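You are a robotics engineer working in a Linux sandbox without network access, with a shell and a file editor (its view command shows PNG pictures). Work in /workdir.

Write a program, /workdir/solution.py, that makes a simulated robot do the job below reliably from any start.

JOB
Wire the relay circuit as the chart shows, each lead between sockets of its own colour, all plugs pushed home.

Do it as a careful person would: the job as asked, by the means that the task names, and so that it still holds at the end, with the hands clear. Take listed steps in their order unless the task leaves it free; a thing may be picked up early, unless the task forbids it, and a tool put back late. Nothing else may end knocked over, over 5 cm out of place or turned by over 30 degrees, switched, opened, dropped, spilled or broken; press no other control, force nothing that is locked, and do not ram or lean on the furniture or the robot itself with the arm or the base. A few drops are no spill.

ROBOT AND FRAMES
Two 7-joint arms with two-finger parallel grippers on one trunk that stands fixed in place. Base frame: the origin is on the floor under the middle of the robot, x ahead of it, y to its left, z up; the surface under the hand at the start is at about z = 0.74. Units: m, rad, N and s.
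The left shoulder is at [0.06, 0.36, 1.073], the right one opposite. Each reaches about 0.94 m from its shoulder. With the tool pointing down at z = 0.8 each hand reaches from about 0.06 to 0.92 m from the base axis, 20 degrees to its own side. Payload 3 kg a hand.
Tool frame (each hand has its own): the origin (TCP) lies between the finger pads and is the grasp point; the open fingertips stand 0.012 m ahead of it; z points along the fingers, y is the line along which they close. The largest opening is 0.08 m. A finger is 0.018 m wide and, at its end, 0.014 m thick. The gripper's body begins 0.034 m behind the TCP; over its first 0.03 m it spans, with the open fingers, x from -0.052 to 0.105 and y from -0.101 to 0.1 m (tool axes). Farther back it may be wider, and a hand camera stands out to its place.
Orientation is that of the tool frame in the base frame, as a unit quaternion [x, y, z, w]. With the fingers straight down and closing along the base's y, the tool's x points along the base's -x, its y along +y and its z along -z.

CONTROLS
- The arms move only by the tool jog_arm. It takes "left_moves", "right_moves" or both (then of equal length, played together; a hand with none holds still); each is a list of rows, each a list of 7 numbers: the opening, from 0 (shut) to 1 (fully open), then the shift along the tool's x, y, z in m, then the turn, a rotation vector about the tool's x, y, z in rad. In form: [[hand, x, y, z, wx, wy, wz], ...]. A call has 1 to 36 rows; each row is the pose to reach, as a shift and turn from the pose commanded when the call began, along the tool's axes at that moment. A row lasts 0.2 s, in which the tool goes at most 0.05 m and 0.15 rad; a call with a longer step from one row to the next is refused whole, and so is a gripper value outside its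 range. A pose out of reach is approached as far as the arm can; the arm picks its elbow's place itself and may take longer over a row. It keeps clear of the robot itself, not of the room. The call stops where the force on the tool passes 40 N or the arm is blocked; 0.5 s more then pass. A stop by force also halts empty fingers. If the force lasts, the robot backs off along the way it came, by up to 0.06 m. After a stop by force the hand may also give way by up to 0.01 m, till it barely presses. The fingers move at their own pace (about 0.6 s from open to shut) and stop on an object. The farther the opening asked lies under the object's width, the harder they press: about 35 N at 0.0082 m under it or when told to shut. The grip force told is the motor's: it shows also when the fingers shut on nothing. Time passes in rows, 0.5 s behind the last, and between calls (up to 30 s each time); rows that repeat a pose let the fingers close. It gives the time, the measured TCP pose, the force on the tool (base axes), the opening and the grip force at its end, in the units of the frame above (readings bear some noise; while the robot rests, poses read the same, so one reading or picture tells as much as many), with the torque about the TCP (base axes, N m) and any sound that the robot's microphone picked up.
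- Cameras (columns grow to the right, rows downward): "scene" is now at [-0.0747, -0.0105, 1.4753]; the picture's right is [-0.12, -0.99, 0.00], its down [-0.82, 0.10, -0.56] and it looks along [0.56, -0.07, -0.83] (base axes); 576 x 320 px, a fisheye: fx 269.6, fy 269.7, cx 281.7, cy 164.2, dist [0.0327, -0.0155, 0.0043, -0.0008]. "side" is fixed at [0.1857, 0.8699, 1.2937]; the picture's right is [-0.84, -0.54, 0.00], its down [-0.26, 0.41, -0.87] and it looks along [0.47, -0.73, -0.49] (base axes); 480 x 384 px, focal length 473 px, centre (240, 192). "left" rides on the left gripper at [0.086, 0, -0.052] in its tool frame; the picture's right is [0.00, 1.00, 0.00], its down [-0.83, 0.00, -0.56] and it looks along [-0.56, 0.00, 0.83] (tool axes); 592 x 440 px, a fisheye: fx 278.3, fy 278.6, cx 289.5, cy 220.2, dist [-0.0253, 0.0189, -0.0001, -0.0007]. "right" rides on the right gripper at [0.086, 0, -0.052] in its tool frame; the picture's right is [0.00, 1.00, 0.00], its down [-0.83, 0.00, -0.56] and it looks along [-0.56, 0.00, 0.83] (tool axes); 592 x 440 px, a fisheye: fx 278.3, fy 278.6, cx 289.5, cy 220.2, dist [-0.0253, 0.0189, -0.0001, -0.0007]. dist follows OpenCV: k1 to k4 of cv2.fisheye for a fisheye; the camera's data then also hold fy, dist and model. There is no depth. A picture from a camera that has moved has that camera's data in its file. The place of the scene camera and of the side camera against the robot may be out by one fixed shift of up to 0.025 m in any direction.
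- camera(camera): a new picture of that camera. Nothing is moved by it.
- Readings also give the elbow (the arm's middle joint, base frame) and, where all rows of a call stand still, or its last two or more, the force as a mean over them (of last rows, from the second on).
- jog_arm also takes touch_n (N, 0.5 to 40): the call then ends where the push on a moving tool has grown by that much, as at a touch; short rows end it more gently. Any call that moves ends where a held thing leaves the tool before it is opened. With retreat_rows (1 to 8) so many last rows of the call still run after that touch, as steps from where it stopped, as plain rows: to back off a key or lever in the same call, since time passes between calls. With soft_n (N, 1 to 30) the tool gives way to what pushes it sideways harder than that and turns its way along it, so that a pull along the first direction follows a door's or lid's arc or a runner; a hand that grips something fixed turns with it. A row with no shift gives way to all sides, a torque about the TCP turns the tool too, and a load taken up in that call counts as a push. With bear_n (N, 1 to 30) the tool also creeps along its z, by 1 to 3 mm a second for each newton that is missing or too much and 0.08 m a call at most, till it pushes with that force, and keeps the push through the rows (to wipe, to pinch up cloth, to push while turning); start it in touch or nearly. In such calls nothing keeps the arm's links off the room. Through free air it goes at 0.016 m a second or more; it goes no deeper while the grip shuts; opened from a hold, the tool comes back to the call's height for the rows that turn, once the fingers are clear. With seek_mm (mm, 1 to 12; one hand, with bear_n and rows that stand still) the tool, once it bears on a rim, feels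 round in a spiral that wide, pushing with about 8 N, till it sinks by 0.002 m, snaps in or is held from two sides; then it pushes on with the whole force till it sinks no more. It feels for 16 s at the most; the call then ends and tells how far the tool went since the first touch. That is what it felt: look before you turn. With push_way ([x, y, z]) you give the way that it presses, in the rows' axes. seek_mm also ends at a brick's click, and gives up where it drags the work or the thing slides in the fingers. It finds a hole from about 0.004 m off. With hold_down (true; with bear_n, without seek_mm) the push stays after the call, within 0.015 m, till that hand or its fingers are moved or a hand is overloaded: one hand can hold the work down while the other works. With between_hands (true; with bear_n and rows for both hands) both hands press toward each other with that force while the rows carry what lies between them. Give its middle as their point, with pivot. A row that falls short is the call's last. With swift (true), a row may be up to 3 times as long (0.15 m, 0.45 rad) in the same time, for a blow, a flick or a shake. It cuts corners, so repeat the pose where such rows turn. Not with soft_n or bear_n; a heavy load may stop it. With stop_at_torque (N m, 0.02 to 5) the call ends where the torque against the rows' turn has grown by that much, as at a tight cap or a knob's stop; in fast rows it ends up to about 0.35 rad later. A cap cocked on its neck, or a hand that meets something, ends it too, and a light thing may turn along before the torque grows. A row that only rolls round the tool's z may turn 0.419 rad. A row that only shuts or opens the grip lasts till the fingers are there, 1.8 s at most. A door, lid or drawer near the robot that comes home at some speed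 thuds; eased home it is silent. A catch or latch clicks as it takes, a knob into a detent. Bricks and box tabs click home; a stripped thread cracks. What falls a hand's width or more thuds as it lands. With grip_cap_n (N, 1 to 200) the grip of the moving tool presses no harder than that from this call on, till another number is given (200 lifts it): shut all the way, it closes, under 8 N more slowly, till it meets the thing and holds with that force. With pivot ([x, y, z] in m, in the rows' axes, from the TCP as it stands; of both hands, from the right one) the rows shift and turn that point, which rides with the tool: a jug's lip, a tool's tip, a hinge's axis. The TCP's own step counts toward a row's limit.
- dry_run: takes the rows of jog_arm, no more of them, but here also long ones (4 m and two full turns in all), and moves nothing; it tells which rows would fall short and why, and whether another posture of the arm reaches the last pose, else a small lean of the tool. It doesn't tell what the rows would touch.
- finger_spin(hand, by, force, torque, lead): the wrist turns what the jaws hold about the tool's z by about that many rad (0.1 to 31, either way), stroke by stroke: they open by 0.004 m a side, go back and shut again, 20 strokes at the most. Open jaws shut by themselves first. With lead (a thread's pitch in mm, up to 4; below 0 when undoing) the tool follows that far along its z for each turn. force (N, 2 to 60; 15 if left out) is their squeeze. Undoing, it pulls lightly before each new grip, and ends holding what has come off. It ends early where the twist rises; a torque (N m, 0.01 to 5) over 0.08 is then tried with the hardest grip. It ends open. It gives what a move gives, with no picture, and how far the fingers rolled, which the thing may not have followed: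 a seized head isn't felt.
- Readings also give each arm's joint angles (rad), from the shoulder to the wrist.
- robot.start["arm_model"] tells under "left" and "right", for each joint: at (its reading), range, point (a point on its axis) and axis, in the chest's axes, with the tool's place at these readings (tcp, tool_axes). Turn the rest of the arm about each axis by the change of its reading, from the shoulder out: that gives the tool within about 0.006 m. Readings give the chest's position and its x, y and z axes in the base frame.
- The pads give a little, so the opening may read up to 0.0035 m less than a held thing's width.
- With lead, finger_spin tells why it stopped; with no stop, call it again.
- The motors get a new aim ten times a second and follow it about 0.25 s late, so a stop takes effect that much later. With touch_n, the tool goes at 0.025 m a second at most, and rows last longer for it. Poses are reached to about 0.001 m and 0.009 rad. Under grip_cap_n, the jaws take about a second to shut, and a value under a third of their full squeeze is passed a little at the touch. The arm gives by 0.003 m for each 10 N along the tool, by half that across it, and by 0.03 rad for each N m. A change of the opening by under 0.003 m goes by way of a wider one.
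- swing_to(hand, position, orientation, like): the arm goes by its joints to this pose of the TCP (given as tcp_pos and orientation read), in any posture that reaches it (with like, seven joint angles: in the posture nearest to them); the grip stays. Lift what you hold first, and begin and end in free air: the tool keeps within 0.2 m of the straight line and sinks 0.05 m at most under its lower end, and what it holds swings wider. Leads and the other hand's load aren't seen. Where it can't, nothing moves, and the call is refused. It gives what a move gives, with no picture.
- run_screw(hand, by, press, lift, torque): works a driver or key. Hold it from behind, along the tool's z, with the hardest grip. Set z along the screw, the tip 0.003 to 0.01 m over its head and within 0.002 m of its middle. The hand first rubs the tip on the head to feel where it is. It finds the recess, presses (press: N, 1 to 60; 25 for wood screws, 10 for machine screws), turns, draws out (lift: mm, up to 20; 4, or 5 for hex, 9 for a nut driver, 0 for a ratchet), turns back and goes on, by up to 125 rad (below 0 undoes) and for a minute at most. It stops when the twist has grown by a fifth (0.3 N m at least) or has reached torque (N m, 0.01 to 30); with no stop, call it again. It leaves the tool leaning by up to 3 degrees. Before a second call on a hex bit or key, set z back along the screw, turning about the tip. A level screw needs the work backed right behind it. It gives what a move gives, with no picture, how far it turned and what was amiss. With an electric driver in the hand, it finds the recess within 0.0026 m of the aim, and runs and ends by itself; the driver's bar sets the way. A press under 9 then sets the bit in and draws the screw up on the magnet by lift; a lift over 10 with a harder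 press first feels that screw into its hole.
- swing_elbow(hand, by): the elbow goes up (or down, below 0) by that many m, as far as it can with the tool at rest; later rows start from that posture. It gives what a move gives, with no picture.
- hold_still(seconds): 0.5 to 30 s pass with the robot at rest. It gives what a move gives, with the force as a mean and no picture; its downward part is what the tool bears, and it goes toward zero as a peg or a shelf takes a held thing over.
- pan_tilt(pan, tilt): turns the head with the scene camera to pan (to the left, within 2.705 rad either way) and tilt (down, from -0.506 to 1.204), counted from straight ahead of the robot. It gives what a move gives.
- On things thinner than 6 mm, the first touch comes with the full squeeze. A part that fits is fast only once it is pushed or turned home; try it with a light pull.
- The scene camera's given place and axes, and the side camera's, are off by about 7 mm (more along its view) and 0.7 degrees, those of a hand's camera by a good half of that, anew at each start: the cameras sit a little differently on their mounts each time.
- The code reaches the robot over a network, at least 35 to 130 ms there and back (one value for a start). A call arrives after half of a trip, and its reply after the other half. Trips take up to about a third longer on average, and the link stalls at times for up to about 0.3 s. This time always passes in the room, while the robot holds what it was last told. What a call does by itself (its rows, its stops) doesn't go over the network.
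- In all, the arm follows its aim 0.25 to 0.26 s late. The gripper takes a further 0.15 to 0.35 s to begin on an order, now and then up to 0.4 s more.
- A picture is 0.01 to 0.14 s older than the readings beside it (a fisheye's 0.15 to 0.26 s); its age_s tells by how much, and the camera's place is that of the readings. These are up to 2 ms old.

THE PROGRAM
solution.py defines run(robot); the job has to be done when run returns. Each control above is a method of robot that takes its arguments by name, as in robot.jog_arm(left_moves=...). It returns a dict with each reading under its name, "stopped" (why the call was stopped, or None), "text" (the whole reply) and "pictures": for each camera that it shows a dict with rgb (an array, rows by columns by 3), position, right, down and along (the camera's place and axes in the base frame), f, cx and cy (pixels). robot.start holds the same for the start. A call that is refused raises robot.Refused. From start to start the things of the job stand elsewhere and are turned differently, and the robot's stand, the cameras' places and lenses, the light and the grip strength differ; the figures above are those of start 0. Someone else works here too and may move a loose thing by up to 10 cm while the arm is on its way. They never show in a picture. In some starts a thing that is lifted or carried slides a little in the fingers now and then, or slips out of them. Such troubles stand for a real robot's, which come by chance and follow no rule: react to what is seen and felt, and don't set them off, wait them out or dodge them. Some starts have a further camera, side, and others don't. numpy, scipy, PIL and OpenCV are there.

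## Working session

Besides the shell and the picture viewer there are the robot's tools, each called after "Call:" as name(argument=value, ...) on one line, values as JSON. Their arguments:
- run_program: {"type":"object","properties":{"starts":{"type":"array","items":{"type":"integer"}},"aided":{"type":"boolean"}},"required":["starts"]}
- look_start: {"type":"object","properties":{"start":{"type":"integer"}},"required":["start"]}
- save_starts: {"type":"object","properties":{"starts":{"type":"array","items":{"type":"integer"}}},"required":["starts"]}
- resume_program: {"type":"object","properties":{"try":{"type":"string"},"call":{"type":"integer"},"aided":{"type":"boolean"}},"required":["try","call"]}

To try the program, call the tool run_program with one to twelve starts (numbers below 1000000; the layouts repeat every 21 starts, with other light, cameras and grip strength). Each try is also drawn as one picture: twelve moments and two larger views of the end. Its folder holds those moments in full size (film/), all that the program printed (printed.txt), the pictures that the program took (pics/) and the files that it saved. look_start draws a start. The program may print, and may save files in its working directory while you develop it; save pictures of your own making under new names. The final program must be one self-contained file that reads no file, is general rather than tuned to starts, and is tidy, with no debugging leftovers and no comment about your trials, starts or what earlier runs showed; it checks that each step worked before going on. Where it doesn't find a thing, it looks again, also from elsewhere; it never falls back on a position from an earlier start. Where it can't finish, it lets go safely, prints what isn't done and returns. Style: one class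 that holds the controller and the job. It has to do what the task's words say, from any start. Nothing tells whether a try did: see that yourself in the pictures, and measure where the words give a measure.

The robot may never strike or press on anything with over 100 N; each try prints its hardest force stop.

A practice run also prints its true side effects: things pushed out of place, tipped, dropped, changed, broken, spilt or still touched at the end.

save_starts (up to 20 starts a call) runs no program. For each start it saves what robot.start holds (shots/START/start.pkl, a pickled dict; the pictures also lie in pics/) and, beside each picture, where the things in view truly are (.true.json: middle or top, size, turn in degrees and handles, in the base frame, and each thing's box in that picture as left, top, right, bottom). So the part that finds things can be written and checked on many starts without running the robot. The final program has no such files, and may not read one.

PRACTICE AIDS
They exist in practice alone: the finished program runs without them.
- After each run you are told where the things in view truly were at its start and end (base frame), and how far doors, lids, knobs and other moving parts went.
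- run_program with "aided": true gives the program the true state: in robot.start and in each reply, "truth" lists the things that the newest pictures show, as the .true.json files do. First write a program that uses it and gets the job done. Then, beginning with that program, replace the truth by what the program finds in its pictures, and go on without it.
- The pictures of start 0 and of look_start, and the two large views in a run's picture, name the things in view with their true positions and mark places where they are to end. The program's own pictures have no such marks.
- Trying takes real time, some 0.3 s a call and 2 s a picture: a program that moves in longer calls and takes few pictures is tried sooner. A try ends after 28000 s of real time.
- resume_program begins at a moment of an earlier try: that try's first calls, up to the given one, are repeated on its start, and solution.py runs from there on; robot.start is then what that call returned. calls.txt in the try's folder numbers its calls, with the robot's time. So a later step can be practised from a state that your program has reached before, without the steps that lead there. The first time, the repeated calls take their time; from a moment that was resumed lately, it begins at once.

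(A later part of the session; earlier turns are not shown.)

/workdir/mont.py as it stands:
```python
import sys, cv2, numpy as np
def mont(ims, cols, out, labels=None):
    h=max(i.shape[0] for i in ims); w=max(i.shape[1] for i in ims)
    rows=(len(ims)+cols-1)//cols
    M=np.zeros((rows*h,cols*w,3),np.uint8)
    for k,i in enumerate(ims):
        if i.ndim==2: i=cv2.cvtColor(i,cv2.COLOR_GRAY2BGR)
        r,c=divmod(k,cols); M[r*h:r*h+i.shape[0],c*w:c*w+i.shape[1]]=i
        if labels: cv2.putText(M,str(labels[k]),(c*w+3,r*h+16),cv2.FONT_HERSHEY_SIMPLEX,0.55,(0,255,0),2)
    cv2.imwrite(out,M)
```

```bash
cd /workdir && cat src/b_motion.py
```

```text
class Setback(Exception):
    """A step didn't work; the job looks anew and tries again."""


class RelayWirer:
    """The robot's controller and the wiring job."""

    def __init__(self, robot):
        self.robot = robot
        self.readings = dict(robot.start)
        self.opening = {hand: FULL_OPENING for hand in SIDE}
        self.held = {hand: None for hand in SIDE}
        self.mount = {hand: np.zeros(6) for hand in SIDE}
        self.board, self.yaw = None, 0.0
        self.plugged = {}
        self.missed = []
        self.popped = False
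        self.hand_points = np.vstack([box_points(part, 0.012) for part in HAND_PARTS])

    # ---- Arms ----

    def measured(self, hand):
        """The TCP's position and the tool's axes."""
        return (np.array(self.readings[f"{hand}_tcp_pos"]),
                Rotation.from_quat(self.readings[f"{hand}_orientation"]).as_matrix())

    def pose(self, hand):
        position, axes = self.measured(hand)
        yaw, roll, pitch = Rotation.from_matrix(axes).as_euler("ZXY")
        return posed(position, self.within_range(hand, yaw), wrapped(np.pi - pitch), roll)

    @staticmethod
    def within_range(hand, yaw):
        """The yaw as the wrist takes it; it turns much farther inward than outward."""
        middle = -SIDE[hand] * np.radians(60)
        return middle + wrapped(yaw - middle)

    @staticmethod
    def from_shoulder(hand, point):
        """The level way from a shoulder to a point."""
        return (point - SHOULDER * (1, SIDE[hand], 1)) * (1, 1, 0)

    def heard(self, sound):
        return sound in str(self.readings.get("heard"))

    def rows(self, hand, poses):
        position, axes = self.measured(hand)
        return [[self.opening[hand] / FULL_OPENING, *((pose[:3] - position) @ axes).tolist(),
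                 *Rotation.from_matrix(axes.T @ tool_axes(pose)).as_rotvec().tolist()] for pose in poses]

    def steps(self, hand, path, step, gentle):
        """A path cut into rows. A gentle one is averaged over a hanging lead's swing time."""
        poses = [self.pose(hand)]
        for goal in path:
            change = goal - poses[-1]
            count = max(1, np.linalg.norm(change[:3]) / step, np.linalg.norm(change[3:]) / 0.125)
            poses += list(np.linspace(poses[-1], goal, int(np.ceil(count)) + 1)[1:])
        if gentle:
            padded = np.array(poses[:1] * 5 + poses + poses[-1:] * 5)
            poses = [padded[i:i + 6].mean(0) for i in range(len(poses) + 5)]
        return poses[1:]

    def move(self, paths, step=0.04, rest=0, gentle=False, **options):
        """Moves hands along their paths together. Returns why it stopped short, or None."""
        plans = {hand: self.steps(hand, path, step, gentle) for hand, path in paths.items()}
        length = max(map(len, plans.values())) + rest
        plans = {hand: np.array(plan + plan[-1:] * (length - len(plan))) for hand, plan in plans.items()}
        turned = np.max([np.linalg.norm(plan[:, 3:] - self.pose(hand)[3:], axis=1)
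                         for hand, plan in plans.items()], axis=0)
        count = min(36, int((np.maximum.accumulate(turned) < 2.4).sum()))
        moves = {f"{hand}_moves": self.rows(hand, plan[:count]) for hand, plan in plans.items()}
        self.readings = self.robot.jog_arm(**moves, **options)
        self.popped |= self.heard("pop")
        if self.readings["stopped"] or "out of reach" in self.readings["text"]:
            return self.readings["stopped"] or "out of reach"
        if count < length:
            return self.move({hand: plan[count:] for hand, plan in plans.items()}, 0.048, **options)
        return None

    def go(self, hand, *path, **options):
        """Moves one hand through free air."""
        stopped = self.move({hand: path}, **options)
        if self.held[hand] and not self.holds(hand):
            raise Setback(f"a plug slipped out of the {hand} hand")
        if stopped:
            raise Setback(f"the {hand} hand didn't get through: {stopped}")

    def reaches(self, hand, *path):
        reply = self.robot.dry_run(**{f"{hand}_moves": self.rows(hand, self.steps(hand, path, 0.3, False)[-36:])})
        return "fall short" not in reply["text"]

    def grip(self, hand, opening):
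        """Works the fingers; a jolt against the bench may halt them once."""
        self.opening[hand] = opening
        if self.move({hand: [self.pose(hand)]}):
            self.move({hand: [self.pose(hand)]})

    def holds(self, hand):
        width = 2 * (PIN_RADIUS if self.held[hand].hold == PIN_HOLD else PLUG_RADIUS)
        return abs(self.readings[f"{hand}_opening"] + 0.001 - width) < 0.0025

    def settle(self, hand, pose, tolerance):
        """Works off the error that the joints' friction leaves."""
        for _ in range(4):
            error = pose - self.pose(hand)
            if np.linalg.norm(error[:2]) < tolerance and abs(error[2]) < 0.002 and abs(error[3:]).max() < 0.015:
                return
            self.go(hand, self.pose(hand) + 0.8 * error)

    def lower(self, hand, goal, beyond):
        """Lowers the hand to a pose, slowly at the end, and on by so much unless it touches.

        Returns how far above the pose it ends.
        """
        here, way = self.pose(hand), approach(goal)
        height = (here - goal)[:3] @ way
        depths = np.arange(height + beyond, max(height - 0.005, 0), -0.0012)[::-1]
        self.move({hand: [shifted(here, -depth * way) for depth in depths]}, step=0.005, touch_n=2.5)
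        return (self.pose(hand) - goal)[:3] @ way

    def home(self, hand):
        return posed([0.52, self.board[1] + 0.40 * SIDE[hand], BENCH_Z + 0.30], 0, EASY_TILT)

    def aloft(self, hand, position, yaw):
        """A pose for carrying, at or near a position.

        Close to the shoulder the tool leans, or the arm would fold and swing its elbow out.
        """
        way = self.from_shoulder(hand, position)
        distance, bearing = np.linalg.norm(way), np.arctan2(way[1], way[0]) - yaw
        lean = np.clip(2.5 * (0.60 - distance), 0, 0.6)
        return posed(position - max(0, distance - 0.60) * unit(way), yaw,
                     -lean * np.cos(bearing), -lean * np.sin(bearing))

    def transit(self, hand, goal):
        """A path to goal that passes above the board and its leads."""
        here = self.pose(hand)
        level = BENCH_Z + 0.22
        if np.linalg.norm(goal[:2] - here[:2]) < 0.03:
            return [goal]
        return [shifted(pose, max(0, level - pose[2]) * UP) for pose in (here, goal) if pose[2] < level] + [goal]

    def tuck(self, hand):
        """Raises the right elbow where it has strayed toward the wall."""
        elbow = np.array(self.readings[f"{hand}_elbow"])
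        if elbow[1] < -SHOULDER[1] - 0.01 and box_distance(self.from_board(elbow), WALL) < 0.22:
            with suppress(self.robot.Refused):
                self.readings = self.robot.swing_elbow(hand=hand, by=0.1)

    def swing(self, hand, pose, posture=POSTURE):
        """Takes an empty hand to a pose in free air, with the arm near a posture."""
        twist = abs(np.subtract(self.readings[f"{hand}_joint angles"], posture))[[0, 2, 4]]
        if (twist < (0.45, 1.0, 1.0)).all() and abs(pose - self.pose(hand))[1] < 0.25:
            if np.linalg.norm(pose - self.pose(hand)) < 0.03 or not self.move({hand: self.transit(hand, pose)}):
                return
        if self.pose(hand)[2] < BENCH_Z + 0.24:
            self.move({hand: [shifted(self.pose(hand), (BENCH_Z + 0.26 - self.pose(hand)[2]) * UP)]})
        try:
            self.readings = self.robot.swing_to(
                hand=hand, position=pose[:3].tolist(), like=list(posture),
                orientation=Rotation.from_matrix(tool_axes(pose)).as_quat().tolist())
        except self.robot.Refused:
            pass
        if np.linalg.norm((pose - self.pose(hand))[:3]) > 0.02:
            self.go(hand, *self.transit(hand, pose))

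    def withdraw(self, hand):
        """Takes a hand out of the other one's way."""
        self.swing(hand, self.home(hand))

    # ---- Pictures ----

    def screens(self):
        """The things of known shape that may hide a plug."""
        boxes = []
        for hand in SIDE:
            fingers = [finger_box(side, self.readings[f"{hand}_opening"]) for side in (1, -1)]
            boxes += [(*self.measured(hand), np.array(box)) for box in (PALM, *fingers)]
        if self.board is not None:
            boxes.append((self.board, turn(self.yaw * UP), MODULES))
            boxes += [(self.socket(name), np.eye(3), STANDING_PLUG) for name in self.plugged]
        return boxes

    def view_of(self, hand, picture):
        left, _, right = np.linalg.svd(np.array([picture[k] for k in ("right", "down", "along")]).T)
        chroma, masks = colour_maps(picture["rgb"])
        view = dict(hand=hand, told=(np.array(picture["position"]), left @ right),
                    focal=np.array([picture["f"], picture["fy"]]),
                    centre=np.array([picture["cx"], picture["cy"]]),
                    lens=np.r_[picture["dist"][::-1], 1.0], chroma=chroma, masks=masks,
                    litter=masks.any(0).astype(np.float32), lit=picture["rgb"].max(2) > 12,
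                    screens=self.screens())
        return self.mounted(view, self.mount[hand])

    @staticmethod
    def mounted(view, mount):
        """The view with its camera shifted and turned on its mount."""
        eye, axes = view["told"]
        return dict(view, eye=eye + axes @ mount[:3], axes=axes @ turn(mount[3:]))

    def look(self, hand):
        return self.view_of(hand, self.robot.camera(camera=hand)["pictures"][hand])

    def look_from(self, poses):
        """Takes hands to these poses together and returns their views."""
        stopped = self.move({hand: self.transit(hand, pose) for hand, pose in poses.items()}, rest=2)
        if stopped and stopped != "out of reach":
            raise Setback(f"the way to a viewpoint was blocked: {stopped}")
        return [self.look(hand) for hand in poses]

    # ---- The board ----

    def on_bench(self, x, y, height=0.0):
        """A point given in the board's frame."""
        return self.board + turn(self.yaw * UP) @ [x, y, height]

    def from_board(self, points):
        return (points - self.board) @ turn(self.yaw * UP)

    def socket(self, name):
        return self.on_bench(*SOCKETS[name][:2], BOARD_TOP)

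    def spot_board(self, view):
        """Takes the board's rough place from a view, if the view shows it."""
        place, yaw, score = match_sockets(ring_blobs(view, BENCH_Z + BOARD_TOP))
        if score >= 6:
            self.board, self.yaw = np.r_[place, BENCH_Z], yaw
        return score >= 6

    def sight_sockets(self, view):
        """The sockets that a view shows whole, as indices and pixels."""
        if not self.spot_board(view):
            return None
        seen = [(index, ring_centre(view, SOCKETS[name][2], self.socket(name)))
                for index, name in enumerate(SOCKETS)]
        seen = [(index, pixel) for index, pixel in seen if pixel is not None]
        return (view, *map(np.array, zip(*seen))) if len(seen) >= 4 else None

    def calibrate(self, sightings):
        """Fits the board's pose and both cameras' mounts to the sockets seen in several views."""
        model = np.array([(x, y, BOARD_TOP) for x, y, _ in SOCKETS.values()])
        leeway = np.r_[0.05, 0.05, 0.0005, 0.1, np.tile(np.repeat([0.005, 0.008], 3), 2)]
        first = np.r_[self.board, self.yaw, np.zeros(12)]

        def misses(x):
            fit = first + x * leeway
            mounts = dict(zip(SIDE, fit[4:].reshape(2, 6)))
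            points = fit[:3] + model @ turn(fit[3] * UP).T
            return np.concatenate([(project(self.mounted(view, mounts[view["hand"]]), points[which]) - pixels).ravel()
                                   for view, which, pixels in sightings] + [0.4 * x])

        result = least_squares(misses, np.zeros(16), loss="soft_l1", f_scale=0.5)
        fit = first + result.x * leeway
        self.board, self.yaw = fit[:3], fit[3]
        self.mount = dict(zip(SIDE, fit[4:].reshape(2, 6)))
        return np.median(abs(result.fun[:-16]))

    def find_board(self):
        """Finds the board, and measures it and the hand cameras' mounts from several sides."""
        views = [self.view_of(hand, self.robot.start["pictures"][hand]) for hand in SIDE]
        spots = [(0.50, 0.16), (0.62, 0.25), (0.40, 0.30), (0.62, 0.14)]
        while not any(self.spot_board(view) for view in views):
            if not spots:
                raise Setback("the board is nowhere to be seen")
            x, y = spots.pop(0)
            views = self.look_from({hand: posed([x, y * side, 1.08], tilt=-0.2) for hand, side in SIDE.items()})
        sightings = []
        for hand, side in SIDE.items():
            self.withdraw(OTHER[hand])
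            found = []
            for y, yaw, pitch in ((0.04, 35, 50), (-0.06, 0, 34), (0.04, -60, 40), (0.20, -5, 30),
                                  (0.0, -30, 45), (0.08, 15, 25)):
                pose = aimed(self.on_bench(0, y * side, BOARD_TOP), 0.24, *np.radians([yaw * side, pitch]))
                found += filter(None, map(self.sight_sockets, self.look_from({hand: pose})))
                if len(found) == 4:
                    break
            if len(found) < 2:
                raise Setback(f"the {hand} camera doesn't show the sockets")
            sightings += found
        if self.calibrate(sightings) > 0.6:
            raise Setback("the views of the board don't agree")
```

```bash
cd /workdir && cat src/c_job.py; cat e8.py; cat src/dev.py
```

```text
    # ---- Loose plugs ----

    def plugs_in(self, views, colours=(RED, YELLOW, BLUE)):
        """The plugs lying on the bench, each as its best view shows it."""
        found = []
        for view in views:
            def allowed(points):
                local = self.from_board(points)
                return ((box_distance(local, BENCH) < 0) & (box_distance(local, CHART) > 0)
                        & (np.linalg.norm(points - view["eye"], axis=1) < 0.56))

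            for colour in colours:
                found += lying_plugs(view, colour, BENCH_Z + PLUG_RADIUS, allowed)
        plugs = []
        for plug in sorted(found, key=lambda p: 0.3 * np.linalg.norm(p.front - p.view["eye"]) - p.score):
            mark_pin(plug)
            if all(plug_distance(plug_middle(plug), other) > 0.009 for other in plugs):
                plugs.append(plug)
        return plugs

    def in_lane(self, plug):
        return box_distance(self.from_board(plug_middle(plug)), LANE) < 0

    def misses(self, plug):
        """The holds that were tried in vain on a plug lying here."""
        return [hold for other, hold in self.missed if np.linalg.norm(other.front - plug.front) < 0.012]

    def strangers(self, plugs, colour):
        """The plugs of other colours in the lane, but for those that can't be had."""
        return [plug for plug in plugs if self.in_lane(plug) and plug.colour != colour and len(self.misses(plug)) < 3]

    def survey(self, colour):
        """The plugs on the bench; if none has this colour, both hands look from more places."""
        for hand in SIDE:
            self.withdraw(hand)
        views = []
        for spots in ([(-0.19, 0.24, 14), (0.0, 0.36, 23)], [(-0.24, 0.40, 5), (-0.05, 0.24, 10), (0.10, 0.42, 30)]):
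            for x, y, pitch in spots:
                views += self.look_from({hand: aimed(self.on_bench(x, y * side), 0.38, self.yaw, np.radians(pitch))
                                         for hand, side in SIDE.items()})
            plugs = self.plugs_in(views)
            if any(plug.colour == colour for plug in plugs):
                return plugs
        raise Setback(f"no loose {COLOUR_NAMES[colour]} plug is to be seen")

    def lane_plugs(self, y, colour, count):
        """The lane's plugs of a colour, and its strangers; it looks twice for the expected count."""
        hand = "left" if self.on_bench(-0.2, y)[1] > 0 else "right"
        self.withdraw(OTHER[hand])
        views = []
        for x, aside, pitch in ((-0.14, 0.0, 24), (-0.17, 0.08, 5)):
            pose = aimed(self.on_bench(x, y + aside * SIDE[hand]), 0.36, self.yaw, np.radians(pitch))
            self.swing(hand, pose)
            views += self.look_from({hand: pose})
            plugs = self.plugs_in(views)
            own = [plug for plug in plugs if plug.colour == colour and self.in_lane(plug)]
            if len(own) == count:
                break
        return own, self.strangers(plugs, colour)

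    # ---- Picking up ----

    def clearance(self, pose, opening):
        """How far the hand at this pose stays from the board, its plugs, the chart and the wall."""
        fingers = [box_points(finger_box(side, opening), 0.012) for side in (1, -1)]
        points = self.from_board(pose[:3] + np.vstack([self.hand_points, *fingers]) @ tool_axes(pose).T)
        boxes = [MODULES, BASE_PLATE, CHART, WALL]
        boxes += [STANDING_PLUG * (2, 2, 1.6) + self.from_board(self.socket(name)) for name in self.plugged]
        return min(box_distance(points, box).min() for box in boxes)

    def grasp_at(self, hand, plug, hold, skew, tilt, roll):
        """A grasp with the fingertips on the bench; its cost says how awkward it is."""
        yaw = self.within_range(hand, np.arctan2(-plug.pin[1], -plug.pin[0]) + skew)
        pose = resting(posed(plug.front - hold.back * plug.pin, yaw, tilt, roll), hold.opening)
        axes, misses = tool_axes(pose), self.misses(plug)
        wrist_reach = np.linalg.norm(self.from_shoulder(hand, pose[:3] - 0.2 * axes[:, 2]))
        cost = (6 * litter_at(plug.view, pose[:3] + fingertips(hold.opening) @ axes.T) - 20 * hold.opening
                + 2 * abs(skew) + 5 * abs(roll) + 0.8 * abs(tilt - EASY_TILT) + 0.3 * abs(yaw + 0.3 * SIDE[hand])
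                + wrist_reach + 6 * max(0, 0.40 - wrist_reach) + 0.5 * (hold == PIN_HOLD)
                + 0.5 * len(misses) + 0.5 * misses.count(hold) - 2 * plug.score)
        return Grasp(hand, pose, hold, plug, cost)

    def grasps(self, hand, plug, slanted):
        """The ways to grip a plug: slanted for plugging it in, or else just to move it."""
        if slanted:
            return [self.grasp_at(hand, plug, hold, 0, -SLANT, 0) for hold in SLANTED_HOLDS]
        tilts = np.radians([-15, 0, -30, 20])
        options = itertools.product(BODY_HOLDS, np.radians([0, -15, 15]), tilts, np.radians([0, 9, -9, 12, -12, 14, -14]))
        return [self.grasp_at(hand, plug, *option) for option in [*options, *((PIN_HOLD, 0, tilt, 0) for tilt in tilts if tilt > -0.3)]]

    def choose(self, plugs, slanted, hands, goal):
        """The best grasp that is clear of things and within reach, for a plug bound for goal, or None."""
        grasps = [grasp for plug in plugs for hand in hands for grasp in self.grasps(hand, plug, slanted)]
        tried = set()
        for grasp in sorted(grasps, key=lambda g: g.cost + np.linalg.norm(self.from_shoulder(g.hand, goal))):
            kind = (grasp.hand, *grasp.plug.front, *grasp.pose[3:5])
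            if kind in tried or self.clearance(grasp.pose, grasp.hold.opening) < 0.0025:
                continue
            tried.add(kind)
            self.withdraw(OTHER[grasp.hand])
            hover = shifted(grasp.pose, HOVER * approach(grasp.pose))
            if self.reaches(grasp.hand, *self.transit(grasp.hand, hover), grasp.pose):
                return grasp
        return None

    def look_closely(self, grasp):
        """Hovers over a grasp and plans it anew from a close view, following a plug that has moved."""
        hand = grasp.hand
        for _ in range(3):
            self.opening[hand] = 0.05
            self.go(hand, *self.transit(hand, shifted(grasp.pose, HOVER * approach(grasp.pose))), rest=2)
            view = self.look(hand)
            gap, plug = min(((np.linalg.norm(plug.front - grasp.plug.front), plug)
                             for plug in self.plugs_in([view], [grasp.plug.colour])),
                            key=lambda pair: pair[0], default=(np.inf, None))
            if gap > 0.12:
                break
            front, pin, _ = fit_plug([view], plug.colour, plug.front, plug.pin, UP,
                                     np.array([0.004, 0.004, 0.001, 0.2, 0.05]))
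            plug = plug._replace(front=front, pin=unit(pin * (1, 1, 0)))
            grasp = self.choose([plug], grasp.hold in SLANTED_HOLDS, [hand], front)
            if grasp is None:
                break
            if gap < 0.02:
                return grasp
        raise Setback("a plug can't be gripped where it was seen")

    def pick(self, grasp):
        """Grips a lying plug and lifts it a little. Returns the hand."""
        hand = grasp.hand
        self.missed.append((grasp.plug, None))
        grasp = self.look_closely(grasp)
        self.missed[-1] = (grasp.plug, grasp.hold)
        above = shifted(grasp.pose, 0.025 * approach(grasp.pose))
        self.opening[hand] = grasp.hold.opening
        self.go(hand, above, rest=1)
        self.settle(hand, above, 0.0015)
        steep = abs(grasp.pose[4:]).sum() > 0.3  # only a corner of the pads is then level with the plug
        if self.lower(hand, grasp.pose, 0.006 if steep else -0.0013) > 0.0045:
            self.go(hand, above)
            if grasp.hold not in SLANTED_HOLDS:
                self.shove(hand, grasp.plug)
            raise Setback("the fingers met something above the bench")
        self.grip(hand, 0)
        self.held[hand] = grasp._replace(pose=self.pose(hand))
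        if not self.holds(hand):
            raise Setback("the fingers didn't close on the plug")
        self.missed.pop()
        self.go(hand, shifted(self.pose(hand), 0.06 * approach(grasp.pose)), step=0.02)
        return hand

    def shove(self, hand, plug):
        """Pushes a plug back by its pin, out from beside its neighbour."""
        flank = plug.front - np.linspace(0, PLUG_BODY, 9)[:, None] * plug.pin
        aside = min((np.cross(UP, plug.pin), np.cross(plug.pin, UP)),
                    key=lambda way: litter_at(plug.view, flank + 0.016 * way))
        start, end = (self.grasp_at(hand, plug._replace(front=plug.front + 0.011 * aside), Hold(back, 0), 0, 0, 0).pose
                      for back in (-PIN - 0.016, 0.025))
        if min(self.clearance(start, 0), self.clearance(end, 0)) > 0.003:
            self.opening[hand] = 0
            self.go(hand, shifted(start, 0.025 * UP), rest=3)
            if self.lower(hand, start, -0.002) < 0.005:
                self.move({hand: [shifted(end, 0.002 * UP)]}, step=0.005, touch_n=4)
            self.go(hand, shifted(self.pose(hand), 0.05 * UP))

    def take(self, plugs, goal):
        """Picks up one of these plugs, to move its lead toward goal. Returns the hand."""
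        grasp = self.choose(plugs, False, SIDE, goal)
        if grasp is None:
            self.missed += [(plug, None) for plug in plugs]
            raise Setback("no plug of the lead can be gripped")
        return self.pick(grasp)

    def in_hand(self, hand):
        """The held plug's front face and pin in the tool frame, as it lay when it was gripped."""
        grasp = self.held[hand]
        axes = tool_axes(grasp.pose)
        return (grasp.plug.front - grasp.pose[:3]) @ axes * (1, 0, 1), unit(grasp.plug.pin @ axes * (1, 0, 1))

    # ---- Laying out ----

    def release(self, hand):
        self.held[hand] = None
        self.grip(hand, NARROW_OPENING)

    def set_down(self, hand, x, y, yaw, *path):
        """Carries the held plug along a path and lays it on the bench with its pin toward the robot."""
        tilt = min(self.held[hand].pose[4], EASY_TILT)
        pose = resting(posed(self.on_bench(x, y), self.yaw + yaw, tilt), 2 * PLUG_RADIUS)
        self.go(hand, *path, shifted(pose, 0.025 * UP), step=0.03)
        self.lower(hand, pose, -0.002)
        self.release(hand)
        self.go(hand, shifted(self.pose(hand), 0.05 * UP))

    def lay_out(self, hand, x, tail_y, head_y):
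        """Lifts the held lead till it hangs and lays it down as a U that opens toward the robot."""
        grasp, here = self.held[hand], self.pose(hand)
        x += grasp.hold.back - 0.015
        self.missed = [miss for miss in self.missed if miss[0].colour != grasp.plug.colour]

        def over(ahead, share, height):
            pose = self.aloft(hand, self.on_bench(x + ahead, tail_y + share * (head_y - tail_y), height), self.yaw)
            droop = np.sin(np.clip(grasp.pose[4] - pose[4], -0.5, 1.0))
            return shifted(pose, 0.045 * droop * UP)

        place = self.from_board(here[:3])
        top = self.aloft(hand, self.on_bench(min(place[0], -0.1), place[1], LEAD_DROP + 0.06), here[3])
        self.go(hand, shifted(here, 0.12 * UP), top)
        self.go(hand, over(-0.105, 0, LEAD_DROP + 0.04), gentle=True, rest=2)
        self.go(hand, over(-0.105, 0, LEAD_DROP - 0.015), step=0.02, rest=2)
        splay = 0.25 * np.sign(tail_y - head_y)
        self.set_down(hand, x, head_y, splay, over(-0.045, 0, 0.35), over(0.025, 0.85, 0.16))

    def draw_out(self, hand, name):
        """Lays the held plug down as far in front of a socket as a lead plugged in there reaches."""
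        x, y = SOCKETS[name][:2]
        self.set_down(hand, x - 0.255, y, 0, *(self.aloft(hand, self.on_bench(x + ahead, y, height), self.yaw)
                                               for ahead, height in ((-0.12, 0.33), (-0.22, 0.20))))

    @staticmethod
    def with_partners(chosen, plugs):
        """The chosen plugs and the ones of their colour that lie right beside them."""
        return [plug for plug in plugs if any(
            plug.colour == other.colour and np.linalg.norm(plug.front - other.front) < 0.06 for other in chosen)]

    def park(self, plugs, others):
        """Moves the lead of one of these plugs toward the bench's left front corner, away from the wall."""
        places = [self.from_board(plug.front)[:2] for plug in others if not self.in_lane(plug)]
        y = max((0.28, 0.32, 0.36), key=lambda y: min(
            (np.linalg.norm(place - (-0.17, y + 0.05)) for place in places), default=0))
        if self.take(plugs, self.on_bench(-0.27, y)) == "left":
            self.lay_out("left", -0.27, y + 0.10, y)
        else:
            self.lay_out("right", -0.26, 0.14, 0.04)

    @staticmethod
    def staging(name):
        """Where across the lane the two plugs of a lead for this socket are laid."""
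        y = SOCKETS[name][1]
        return np.clip(y + 0.02 * np.sign(y), -0.145, 0.145), y - 0.14 * np.sign(y)

    def stage(self, name):
        """Clears the lane and lays a lead of a socket's colour out in it."""
        colour = SOCKETS[name][2]
        for _ in range(6):
            plugs = self.survey(colour)
            own = [plug for plug in plugs if plug.colour == colour]
            crowd = [plug for plug in own if self.in_lane(plug)]
            in_way = self.strangers(plugs, colour) or (crowd if len(crowd) > 2 else [])
            if not in_way:
                hand = self.take(self.with_partners(crowd, plugs) or own, self.on_bench(-0.26, SOCKETS[name][1]))
                return self.lay_out(hand, -0.26, *self.staging(name))
            self.park(self.with_partners(in_way, plugs), plugs)
        raise Setback("the bench in front of the board isn't clear")

    def take_head(self, name):
        """Picks up a plug of the lead that is laid out, ready to go into a socket. Returns the hand."""
        tail_y, head_y = self.staging(name)
        plugs, strangers = self.lane_plugs((tail_y + head_y) / 2, SOCKETS[name][2], 2)
        if len(plugs) != 2 or strangers:
            raise Setback("the lead doesn't lie alone in front of the board")
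        for plug in sorted(plugs, key=lambda plug: abs(self.from_board(plug.front)[1] - head_y)):
            grasp = self.choose([plug], True, SIDE, self.socket(name))
            if grasp:
                return self.pick(grasp)
        raise Setback("the lead doesn't lie as it should")

    def take_tail(self, anchor, name):
        """Picks up the free plug of the lead in anchor, ready to go into a socket. Returns the hand."""
        for attempt in range(3):
            plugs, _ = self.lane_plugs(SOCKETS[anchor][1], SOCKETS[anchor][2], 1)
            if len(plugs) != 1 or len(self.misses(plugs[0])) > 2 or self.popped:
                break
            grasp = self.choose(plugs, True, SIDE, self.socket(name))
            if grasp and len(self.misses(plugs[0])) < 2:
                return self.pick(grasp)
            grasp = attempt < 2 and self.choose(plugs, False, SIDE, self.socket(anchor))
            if not grasp:
                break
            self.draw_out(self.pick(grasp), anchor)
        self.unplug(anchor)
        raise Setback("the lead's free plug couldn't be had")

    # ---- Plugging in ----

    def station(self, name):
        """The pose in front of a socket where the held plug points down and is measured."""
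        return posed(self.on_bench(-0.11, SOCKETS[name][1], 0.18), self.yaw, SLANT)

    def measure_grip(self, hand, colour, attempt):
        """The held plug's front face and pin in the tool frame, as both cameras show them."""
        helper, fits = OTHER[hand], []
        for angle in np.roll([115, 100, 127], -attempt):
            pose = aimed(self.pose(hand)[:3], 0.30, self.yaw + SIDE[hand] * np.radians(angle), np.radians(76))
            if self.reaches(helper, pose):
                views = self.look_from({helper: pose}) + [self.look(hand)]
                if not self.holds(hand):
                    raise Setback(f"a plug slipped out of the {hand} hand")
                fits.append(self.fit_held(hand, colour, views, *self.in_hand(hand)))
                print("FIT", fits[-1][0], np.degrees(np.arctan2(fits[-1][1][0], fits[-1][1][2])), fits[-1][2])
                if fits[-1][2] >= 22:
                    break
        self.withdraw(helper)
        front, pin, fitted = max(fits, key=lambda fit: fit[2], default=(None, None, 0))
        if fitted < 14:
            raise Setback("the held plug can't be made out")
        return front, pin

    def fit_held(self, hand, colour, views, front, pin):
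        """The held plug's pose in the tool frame, and how many outline points fit in the first view."""
        position, axes = self.measured(hand)
        middle, aside = front - PLUG_BODY / 2 * pin, np.cross([0, 1, 0], pin)
        grid = np.array(list(itertools.product(np.arange(-12, 13, 2.0), np.arange(-8, 9, 2.0), np.arange(-24, 25, 6.0))))
        pins = unit(pin + np.tan(np.radians(grid[:, 2:])) * aside)
        fronts = middle + 0.001 * grid[:, :2] @ [pin, aside] + PLUG_BODY / 2 * pins
        scores = sum(plug_match(view, colour, position + fronts @ axes.T, pins @ axes.T) for view in views)
        best = np.argmax(scores - 0.001 * np.linalg.norm(grid * (1, 1, 0.3), axis=1))
        front, pin, fitted = fit_plug(views, colour, position + axes @ fronts[best], axes @ pins[best], axes[:, 1],
                                      np.array([0.004, 0.004, 0.001, 0.15, 0.03]))
        return (front - position) @ axes * (1, 0, 1), unit(pin @ axes * (1, 0, 1)), fitted[0]

    def seated_pose(self, name, front, pin):
        """The pose in which the hand holds its plug upright and home in a socket."""
        lean = np.arctan2(pin[0], pin[2])
        pose = posed(self.socket(name) - PIN * UP, self.yaw, np.clip(lean, *np.radians([30, 52])))
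        pose = shifted(pose, -tool_axes(pose) @ (front + PIN * pin))
        lowest = pose[2] + (fingertips(0) @ tool_axes(pose)[2]).min()
        if abs(lean - pose[4]) > np.radians(4) or front @ pin > 0.031 or lowest < self.socket(name)[2] + 0.001:
            raise Setback("the plug sits badly in the fingers")
        return pose

    def drape(self, hand, seated, anchor):
        """Draws a lead that stands in anchor nearly taut behind the back row, so its slack falls there."""
        side, (x, y), goal = SIDE[hand], SOCKETS[anchor][:2], self.from_board(seated[:3])[1]
        top = np.array([x, y, BOARD_TOP + 0.025])

        def taut(*way):
            return top + SPAN * unit(np.array(way))

        for far in (0.12, 0.09, 0.06):
            if VARIANT == 0:
                places = [taut(-0.06, (goal - y) / 3, 0.3), taut(far - x, side * 0.03, 0.28), (far, (y + goal) / 2 + side * 0.02, 0.20)]
            else:
                places = [taut(-0.06, (goal - y) / 3, 0.3), taut(far - x, side * 0.10, 0.26),
                          taut(far - x, side * 0.26, 0.14), (far, goal + side * 0.03, 0.21)]
            path = [posed(self.on_bench(*place), *seated[3:5]) for place in places]
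            if self.reaches(hand, *(shifted(pose, 0.015 * heading(self.yaw)) for pose in path)):
                print("DRAPE", VARIANT, hand, anchor, far)
                for pose in path + [shifted(seated, 0.10 * UP)]:
                    self.go(hand, pose, step=0.03)
                    self.look(OTHER[hand])
                    self.tuck(hand)
                return

    def sweep(self, hand, seated):
        """Clears a socket of cables by ploughing outward from it, with the pin just above the board."""
        def near(x, y):
            return shifted(seated, turn(self.yaw * UP) @ [x, y, PIN + 0.002])

        self.go(hand, near(0, 0), step=0.01)
        for furrow in ([(-0.027, 0.012), (-0.027, 0.045)], [(-0.027, -0.012), (-0.027, -0.045)], [(0.02, 0)]):
            self.move({hand: [near(*point) for point in furrow]}, step=0.005, touch_n=4)
            self.go(hand, *(near(*point) for point in furrow[:-1]), near(0, 0), step=0.012)

    def push_home(self, hand, seated):
        """Feels for the hole and pushes the plug in. Tells if it snapped home."""
        start = shifted(seated, (PIN + 0.003) * UP)
        self.go(hand, start, step=0.01)
        self.settle(hand, start, 0.0006)
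        self.move({hand: [self.pose(hand)]}, rest=2, bear_n=16, seek_mm=4,
                  push_way=(-UP @ self.measured(hand)[1]).tolist())
        print("DEPTH", (self.pose(hand) - seated)[:3], self.readings.get("heard"))
        return self.heard("snap") and self.pose(hand)[2] - seated[2] < 0.004

    def plug_in(self, hand, name, anchor=None):
        """Turns the held plug pin down, pushes it home in a socket and lets go."""
        here = self.pose(hand)
        path = [posed(np.r_[here[:2], BENCH_Z + 0.12], here[3], -SLANT / 2)]
        for attempt in range(3):
            self.go(hand, *path, self.station(name), step=0.03)
            self.tuck(hand)
            seated = self.seated_pose(name, *self.measure_grip(hand, SOCKETS[name][2], attempt))
            if anchor:
                self.move({OTHER[hand]: [aimed(self.on_bench(0.03, -0.03 * SIDE[hand], 0.15), 0.42, SIDE[hand] * np.radians(65), np.radians(58))]})
                self.drape(hand, seated, anchor)
                self.withdraw(OTHER[hand])
            self.go(hand, shifted(seated, 0.065 * UP), shifted(seated, (PIN + 0.02) * UP), step=0.03)
            if self.popped:
                raise Setback("the lead's other plug was pulled loose")
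            if attempt:
                self.sweep(hand, seated)
            if self.push_home(hand, seated):
                break
            self.go(hand, shifted(self.pose(hand), 0.03 * UP), step=0.005)
            self.popped = False
            path = [shifted(seated, 0.08 * UP)]
        else:
            raise Setback(f"the plug didn't go home in {name}")
        self.plugged[name] = Seat(self.pose(hand), self.readings[f"{hand}_joint angles"], self.held[hand])
        self.release(hand)
        back = -0.05 * tool_axes(seated)[:, 2]
        self.go(hand, shifted(self.pose(hand), back), step=0.025)
        self.tuck(hand)
        self.go(hand, shifted(self.pose(hand), back + 0.11 * UP), step=0.025)

    def unplug(self, name):
        """Draws a plug out of its socket and lays its lead out again."""
        pose, joints, grasp = self.plugged[name]
        hand, back = grasp.hand, -0.05 * tool_axes(pose)[:, 2]
        self.withdraw(OTHER[hand])
        self.swing(hand, shifted(pose, 2 * back + 0.11 * UP), joints)
        self.opening[hand] = PICK_OPENING
        self.go(hand, shifted(pose, back))
        self.go(hand, pose, step=0.01)
        self.settle(hand, pose, 0.001)
        self.grip(hand, 0)
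        self.held[hand] = grasp
        del self.plugged[name]
        self.go(hand, shifted(self.pose(hand), (PIN + 0.01) * UP), step=0.003)
        self.lay_out(hand, -0.26, *self.staging(name))

    # ---- The job ----

    def connect(self, ends):
        """Joins two sockets with a lead of their colour."""
        if not any(name in self.plugged for name in ends):
            self.stage(ends[0])
            self.popped = False
            self.plug_in(self.take_head(ends[0]), ends[0])
        anchor, other = ends if ends[0] in self.plugged else ends[::-1]
        self.plug_in(self.take_tail(anchor, other), other, anchor)

    def inspect(self):
        """Looks at the board and forgets each plug that no view shows standing in its socket."""
        unseen = list(self.plugged)
        hand = "left" if self.board[1] > 0 else "right"
        self.withdraw(OTHER[hand])
        for y, yaw, pitch in ((0.0, 0, 50), (0.09, -20, 40), (-0.09, 20, 40), (0.0, -30 * SIDE[hand], 60)):
            self.swing(hand, aimed(self.on_bench(0, y, BOARD_TOP), 0.3, self.yaw + np.radians(yaw), np.radians(pitch)))
            view, = self.look_from({hand: self.pose(hand)})
            view["screens"] = []
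            unseen = [name for name in unseen if coloured(
                view, SOCKETS[name][2], self.socket(name) + np.linspace(0.01, 0.03, 11)[:, None] * UP).mean() < 0.7]
            if not unseen:
                return
        for name in unseen:
            del self.plugged[name]
        raise Setback(f"no plug stands in {', '.join(unseen)}")

    def recover(self, name):
        """Empties the hands, laying a held plug down in front of a socket, and raises them."""
        for hand in SIDE:
            if self.held[hand] and self.holds(hand):
                with suppress(Setback):
                    if self.pose(hand)[2] < BENCH_Z + 0.15:
                        self.go(hand, shifted(self.pose(hand), 0.06 * UP), step=0.01)
                    self.withdraw(OTHER[hand])
                    self.draw_out(hand, name)
            if self.opening[hand] == 0:
                self.release(hand)
        for hand in SIDE:
            with suppress(Setback):
                self.withdraw(hand)

    def missing(self):
        return [ends for ends in WIRING if not all(name in self.plugged for name in ends)]

    def wire(self):
        """Makes the chart's connections one after another and ends with the hands clear."""
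        self.find_board()
        setbacks = Counter()
        while self.missing() and setbacks[self.missing()[0]] < PATIENCE:
            ends = self.missing()[0]
            try:
                self.connect(ends)
                self.inspect()
                print("CONNECTED", ends)
            except (Setback, self.robot.Refused) as setback:
                print(f"{ends[0]} to {ends[1]}: {setback}")
                setbacks[ends] += 1
                self.recover(max(ends, key=lambda name: name in self.plugged))
        for hand in SIDE:
            self.withdraw(hand)
def run(robot):
    import builtins
    log=open('log.txt','w'); real=builtins.print
    def both(*a,**k):
        real(*a,**k,file=log); log.flush()
        if a and not str(a[0]).startswith(('   ','FIT','DEPTH','CONN','DRAPE')): real(*[str(x)[:700] for x in a])
    globals()['print']=both
    globals().update(PATIENCE=4,VARIANT=int(abs(robot.start['left_tcp_pos'][0])*1e4)%2)
    robot=Spy(robot); w=RelayWirer(robot); robot.w=w
    try:
        w.wire()
    except Exception:
        print(traceback.format_exc()[-600:])
    print('plugged',len(w.plugged),'real %.0f'%(time.time()-robot.t0))
    robot.save()


import pickle, time, sys, traceback
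np.set_printoptions(precision=4, suppress=True, linewidth=170)
class Spy:
    def __init__(s, robot):
        s.r=robot; s.start=robot.start; s.Refused=robot.Refused; s.shots=[]; s.tag=''; s.t0=time.time(); s.n=0; s.last=robot.start
    def __getattr__(s, name):
        f=getattr(s.r,name)
        def call(**kw):
            t=time.time(); rep=f(**kw)
            if name!='dry_run': s.n+=1
            if name not in('dry_run','camera'): s.last=rep
            if name=='dry_run' and 'short' in rep['text']: print('   dry:',rep['text'][:150])
            if name=='camera':
                c=kw['camera']; d=dict(rep['pictures'][c]); d['cam']=c; d['tag']=sys._getframe(2).f_code.co_name+'/'+sys._getframe(4).f_code.co_name; d['truth']=rep.get('truth')
                d['rep']={k:v for k,v in s.last.items() if k not in('pictures','truth','text')}; d['n']=s.n
                w=getattr(s,'w',None)
                if w is not None: d['state']=dict(board=w.board,yaw=w.yaw,mount=dict(w.mount),plugged={k:None for k in w.plugged},held={h:(w.in_hand(h) if w.held[h] else None) for h in SIDE},opening=dict(w.opening))
                s.shots.append(d); print('   [%d] shot %d %s %s'%(s.n,len(s.shots)-1,c,d['tag']))
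            elif name!='dry_run':
                hs=[h for h in SIDE if h+'_moves' in kw or kw.get('hand')==h]
                who=[f.name for f in traceback.extract_stack()[:-1] if f.name not in('move','go')][-1]
                print('   [%d] %s t=%.1f real %.0f/%.0f'%(s.n,who,rep['time'],time.time()-t,time.time()-s.t0),*['%s%d %s F%s op%.1f elb%s'%(h[0].upper(),len(kw.get(h+'_moves',[])),rep[h+'_tcp_pos'],rep.get(h+'_mean force',rep[h+'_wrist_force']),rep[h+'_opening']*1000,np.round(rep[h+'_elbow'][1],2))+' q'+str(np.round(rep[h+'_joint angles'],1)[[0,1,2,4,5]].tolist()) for h in hs],(rep['stopped'] or '')[:110],rep.get('heard',''),
                      *[k+':'+str(v) for k,v in rep.items() if not k.startswith(('left_','right_','chest','head','stopped','left joints','right joints')) and k not in('text','time','truth','pictures','heard')])
            return rep
        return call
    def save(s): pickle.dump(s.shots,open('shots.pkl','wb'))
```

```bash
cd /workdir && cat sb.sh lg.sh sv.py el.py; for s in 0 1 2 3 4 5 6 8 14 19; do echo "== $s"; grep -v '^   \|^FIT\|^DEPTH\|^DRAPE' runs/013_start$s/log.txt | cut -c1-160; done; ls runs/013_start4 | head -20
```

```text
# sb.sh dir before : context before each setback
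sh lg.sh $1 . ${3:-175} | grep -v "shot " | grep -B${2:-6} -E "^[A-Z][A-Z]+ .* to .*:|Traceback" | sed 's/^   //'
# lg.sh dir [grep pattern]
sed 's/stopped in row/SR/; s/; the commanded pose[^ ]* .* t / /; s/the commanded pose.*//; s/the force on the tool changed by as much as was asked/touch/; s/(the readings are.*//; s/ stops so far.*//; s/hardest press of base, trunk or arm so far/HP/; s/ real [0-9]*\/[0-9]*//; s/ (\(left\|right\) hand)//' $1/log.txt | cut -c1-${3:-200} | grep -E "${2:-.}"
import sys,pickle,re
from mont import *
# sv.py cols scale dir:selector ...   selector = python list of indices or regex on tag
cols=int(sys.argv[1]); sc=float(sys.argv[2]); ims=[];lab=[]
for a in sys.argv[3:]:
    d,sel=a.split(':'); S=pickle.load(open('runs/'+d+'/shots.pkl','rb'))
    idx=eval(sel) if sel[0] in '[r' and not sel.startswith('re') else [i for i,s in enumerate(S) if re.search(sel,s['tag'])]
    for i in idx:
        s=S[i]; im=np.ascontiguousarray(s['rgb'][:,:,::-1])
        if s['cam'] in('left','right'): im=cv2.rotate(im,cv2.ROTATE_180)
        ims.append(cv2.resize(im,None,fx=sc,fy=sc,interpolation=cv2.INTER_AREA if sc<1 else cv2.INTER_CUBIC)); lab.append(f"s{d.split('start')[1]} {i} {s['cam'][0]} {s['tag'][:18]}")
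mont(ims,cols,'v/a.png',lab)
import re,sys,glob,collections
for f in sys.argv[1:]:
    out=[]
    for l in open(f+'/log.txt'):
        m=re.match(r'\s+\[(\d+)\] (\w+) ',l)
        for r in re.finditer(r'R\d+ \[([^\]]*)\] F\[[^\]]*\] op\S+ elb(\S+) q(\[[^\]]*\])',l):
            if float(r[2])<-0.415: out.append(f'{m[1]} {m[2]} {[round(float(x),2) for x in r[1].split(",")]} {r[2]} {r[3]}')
    print(f,len(out)); print('\n'.join('   '+o for o in out[:9]))
== 0
CONNECTED ('RELAY 11', 'SUPPLY 24V b')
CONNECTED ('SUPPLY 24V a', 'SENSOR IN')
CONNECTED ('RELAY A1', 'SENSOR OUT')
CONNECTED ('VALVE Y+', 'RELAY 14')
CONNECTED ('VALVE Y-', 'SUPPLY 0V b')
CONNECTED ('RELAY A2', 'SUPPLY 0V a')
plugged 12 real 2102
== 1
CONNECTED ('RELAY 11', 'SUPPLY 24V b')
CONNECTED ('SUPPLY 24V a', 'SENSOR IN')
CONNECTED ('RELAY A1', 'SENSOR OUT')
CONNECTED ('VALVE Y+', 'RELAY 14')
CONNECTED ('VALVE Y-', 'SUPPLY 0V b')
CONNECTED ('RELAY A2', 'SUPPLY 0V a')
plugged 12 real 2541
== 2
CONNECTED ('RELAY 11', 'SUPPLY 24V b')
SUPPLY 24V a to SENSOR IN: the plug sits badly in the fingers
CONNECTED ('SUPPLY 24V a', 'SENSOR IN')
CONNECTED ('RELAY A1', 'SENSOR OUT')
VALVE Y+ to RELAY 14: the fingers met something above the bench
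CONNECTED ('VALVE Y+', 'RELAY 14')
CONNECTED ('VALVE Y-', 'SUPPLY 0V b')
CONNECTED ('RELAY A2', 'SUPPLY 0V a')
plugged 12 real 2444
== 3
CONNECTED ('RELAY 11', 'SUPPLY 24V b')
CONNECTED ('SUPPLY 24V a', 'SENSOR IN')
CONNECTED ('RELAY A1', 'SENSOR OUT')
CONNECTED ('VALVE Y+', 'RELAY 14')
CONNECTED ('VALVE Y-', 'SUPPLY 0V b')
CONNECTED ('RELAY A2', 'SUPPLY 0V a')
plugged 12 real 2127
== 4
RELAY 11 to SUPPLY 24V b: the plug sits badly in the fingers
RELAY 11 to SUPPLY 24V b: the plug sits badly in the fingers
RELAY 11 to SUPPLY 24V b: the plug sits badly in the fingers
CONNECTED ('RELAY 11', 'SUPPLY 24V b')
CONNECTED ('SUPPLY 24V a', 'SENSOR IN')
CONNECTED ('RELAY A1', 'SENSOR OUT')
VALVE Y+ to RELAY 14: no loose yellow plug is to be seen
CONNECTED ('VALVE Y+', 'RELAY 14')
CONNECTED ('VALVE Y-', 'SUPPLY 0V b')
RELAY A2 to SUPPLY 0V a: a plug can't be gripped where it was seen
CONNECTED ('RELAY A2', 'SUPPLY 0V a')
plugged 12 real 2758
== 5
CONNECTED ('RELAY 11', 'SUPPLY 24V b')
CONNECTED ('SUPPLY 24V a', 'SENSOR IN')
CONNECTED ('RELAY A1', 'SENSOR OUT')
CONNECTED ('VALVE Y+', 'RELAY 14')
CONNECTED ('VALVE Y-', 'SUPPLY 0V b')
RELAY A2 to SUPPLY 0V a: the plug sits badly in the fingers
CONNECTED ('RELAY A2', 'SUPPLY 0V a')
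plugged 12 real 2601
== 6
RELAY 11 to SUPPLY 24V b: a plug slipped out of the right hand
CONNECTED ('RELAY 11', 'SUPPLY 24V b')
CONNECTED ('SUPPLY 24V a', 'SENSOR IN')
CONNECTED ('RELAY A1', 'SENSOR OUT')
CONNECTED ('VALVE Y+', 'RELAY 14')
CONNECTED ('VALVE Y-', 'SUPPLY 0V b')
CONNECTED ('RELAY A2', 'SUPPLY 0V a')
plugged 12 real 2229
== 8
CONNECTED ('RELAY 11', 'SUPPLY 24V b')
SUPPLY 24V a to SENSOR IN: a plug can't be gripped where it was seen
CONNECTED ('SUPPLY 24V a', 'SENSOR IN')
CONNECTED ('RELAY A1', 'SENSOR OUT')
CONNECTED ('VALVE Y+', 'RELAY 14')
CONNECTED ('VALVE Y-', 'SUPPLY 0V b')
CONNECTED ('RELAY A2', 'SUPPLY 0V a')
plugged 12 real 2192
== 14
RELAY 11 to SUPPLY 24V b: the plug sits badly in the fingers
CONNECTED ('RELAY 11', 'SUPPLY 24V b')
SUPPLY 24V a to SENSOR IN: the plug sits badly in the fingers
CONNECTED ('SUPPLY 24V a', 'SENSOR IN')
RELAY A1 to SENSOR OUT: the plug sits badly in the fingers
CONNECTED ('RELAY A1', 'SENSOR OUT')
CONNECTED ('VALVE Y+', 'RELAY 14')
CONNECTED ('VALVE Y-', 'SUPPLY 0V b')
CONNECTED ('RELAY A2', 'SUPPLY 0V a')
plugged 12 real 2658
== 19
CONNECTED ('RELAY 11', 'SUPPLY 24V b')
CONNECTED ('SUPPLY 24V a', 'SENSOR IN')
RELAY A1 to SENSOR OUT: a plug slipped out of the left hand
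CONNECTED ('RELAY A1', 'SENSOR OUT')
CONNECTED ('VALVE Y+', 'RELAY 14')
CONNECTED ('VALVE Y-', 'SUPPLY 0V b')
RELAY A2 to SUPPLY 0V a: the plug sits badly in the fingers
CONNECTED ('RELAY A2', 'SUPPLY 0V a')
plugged 12 real 2231
calls.txt
film
film.png
log.txt
pics
printed.txt
shots.pkl
solution.py
```

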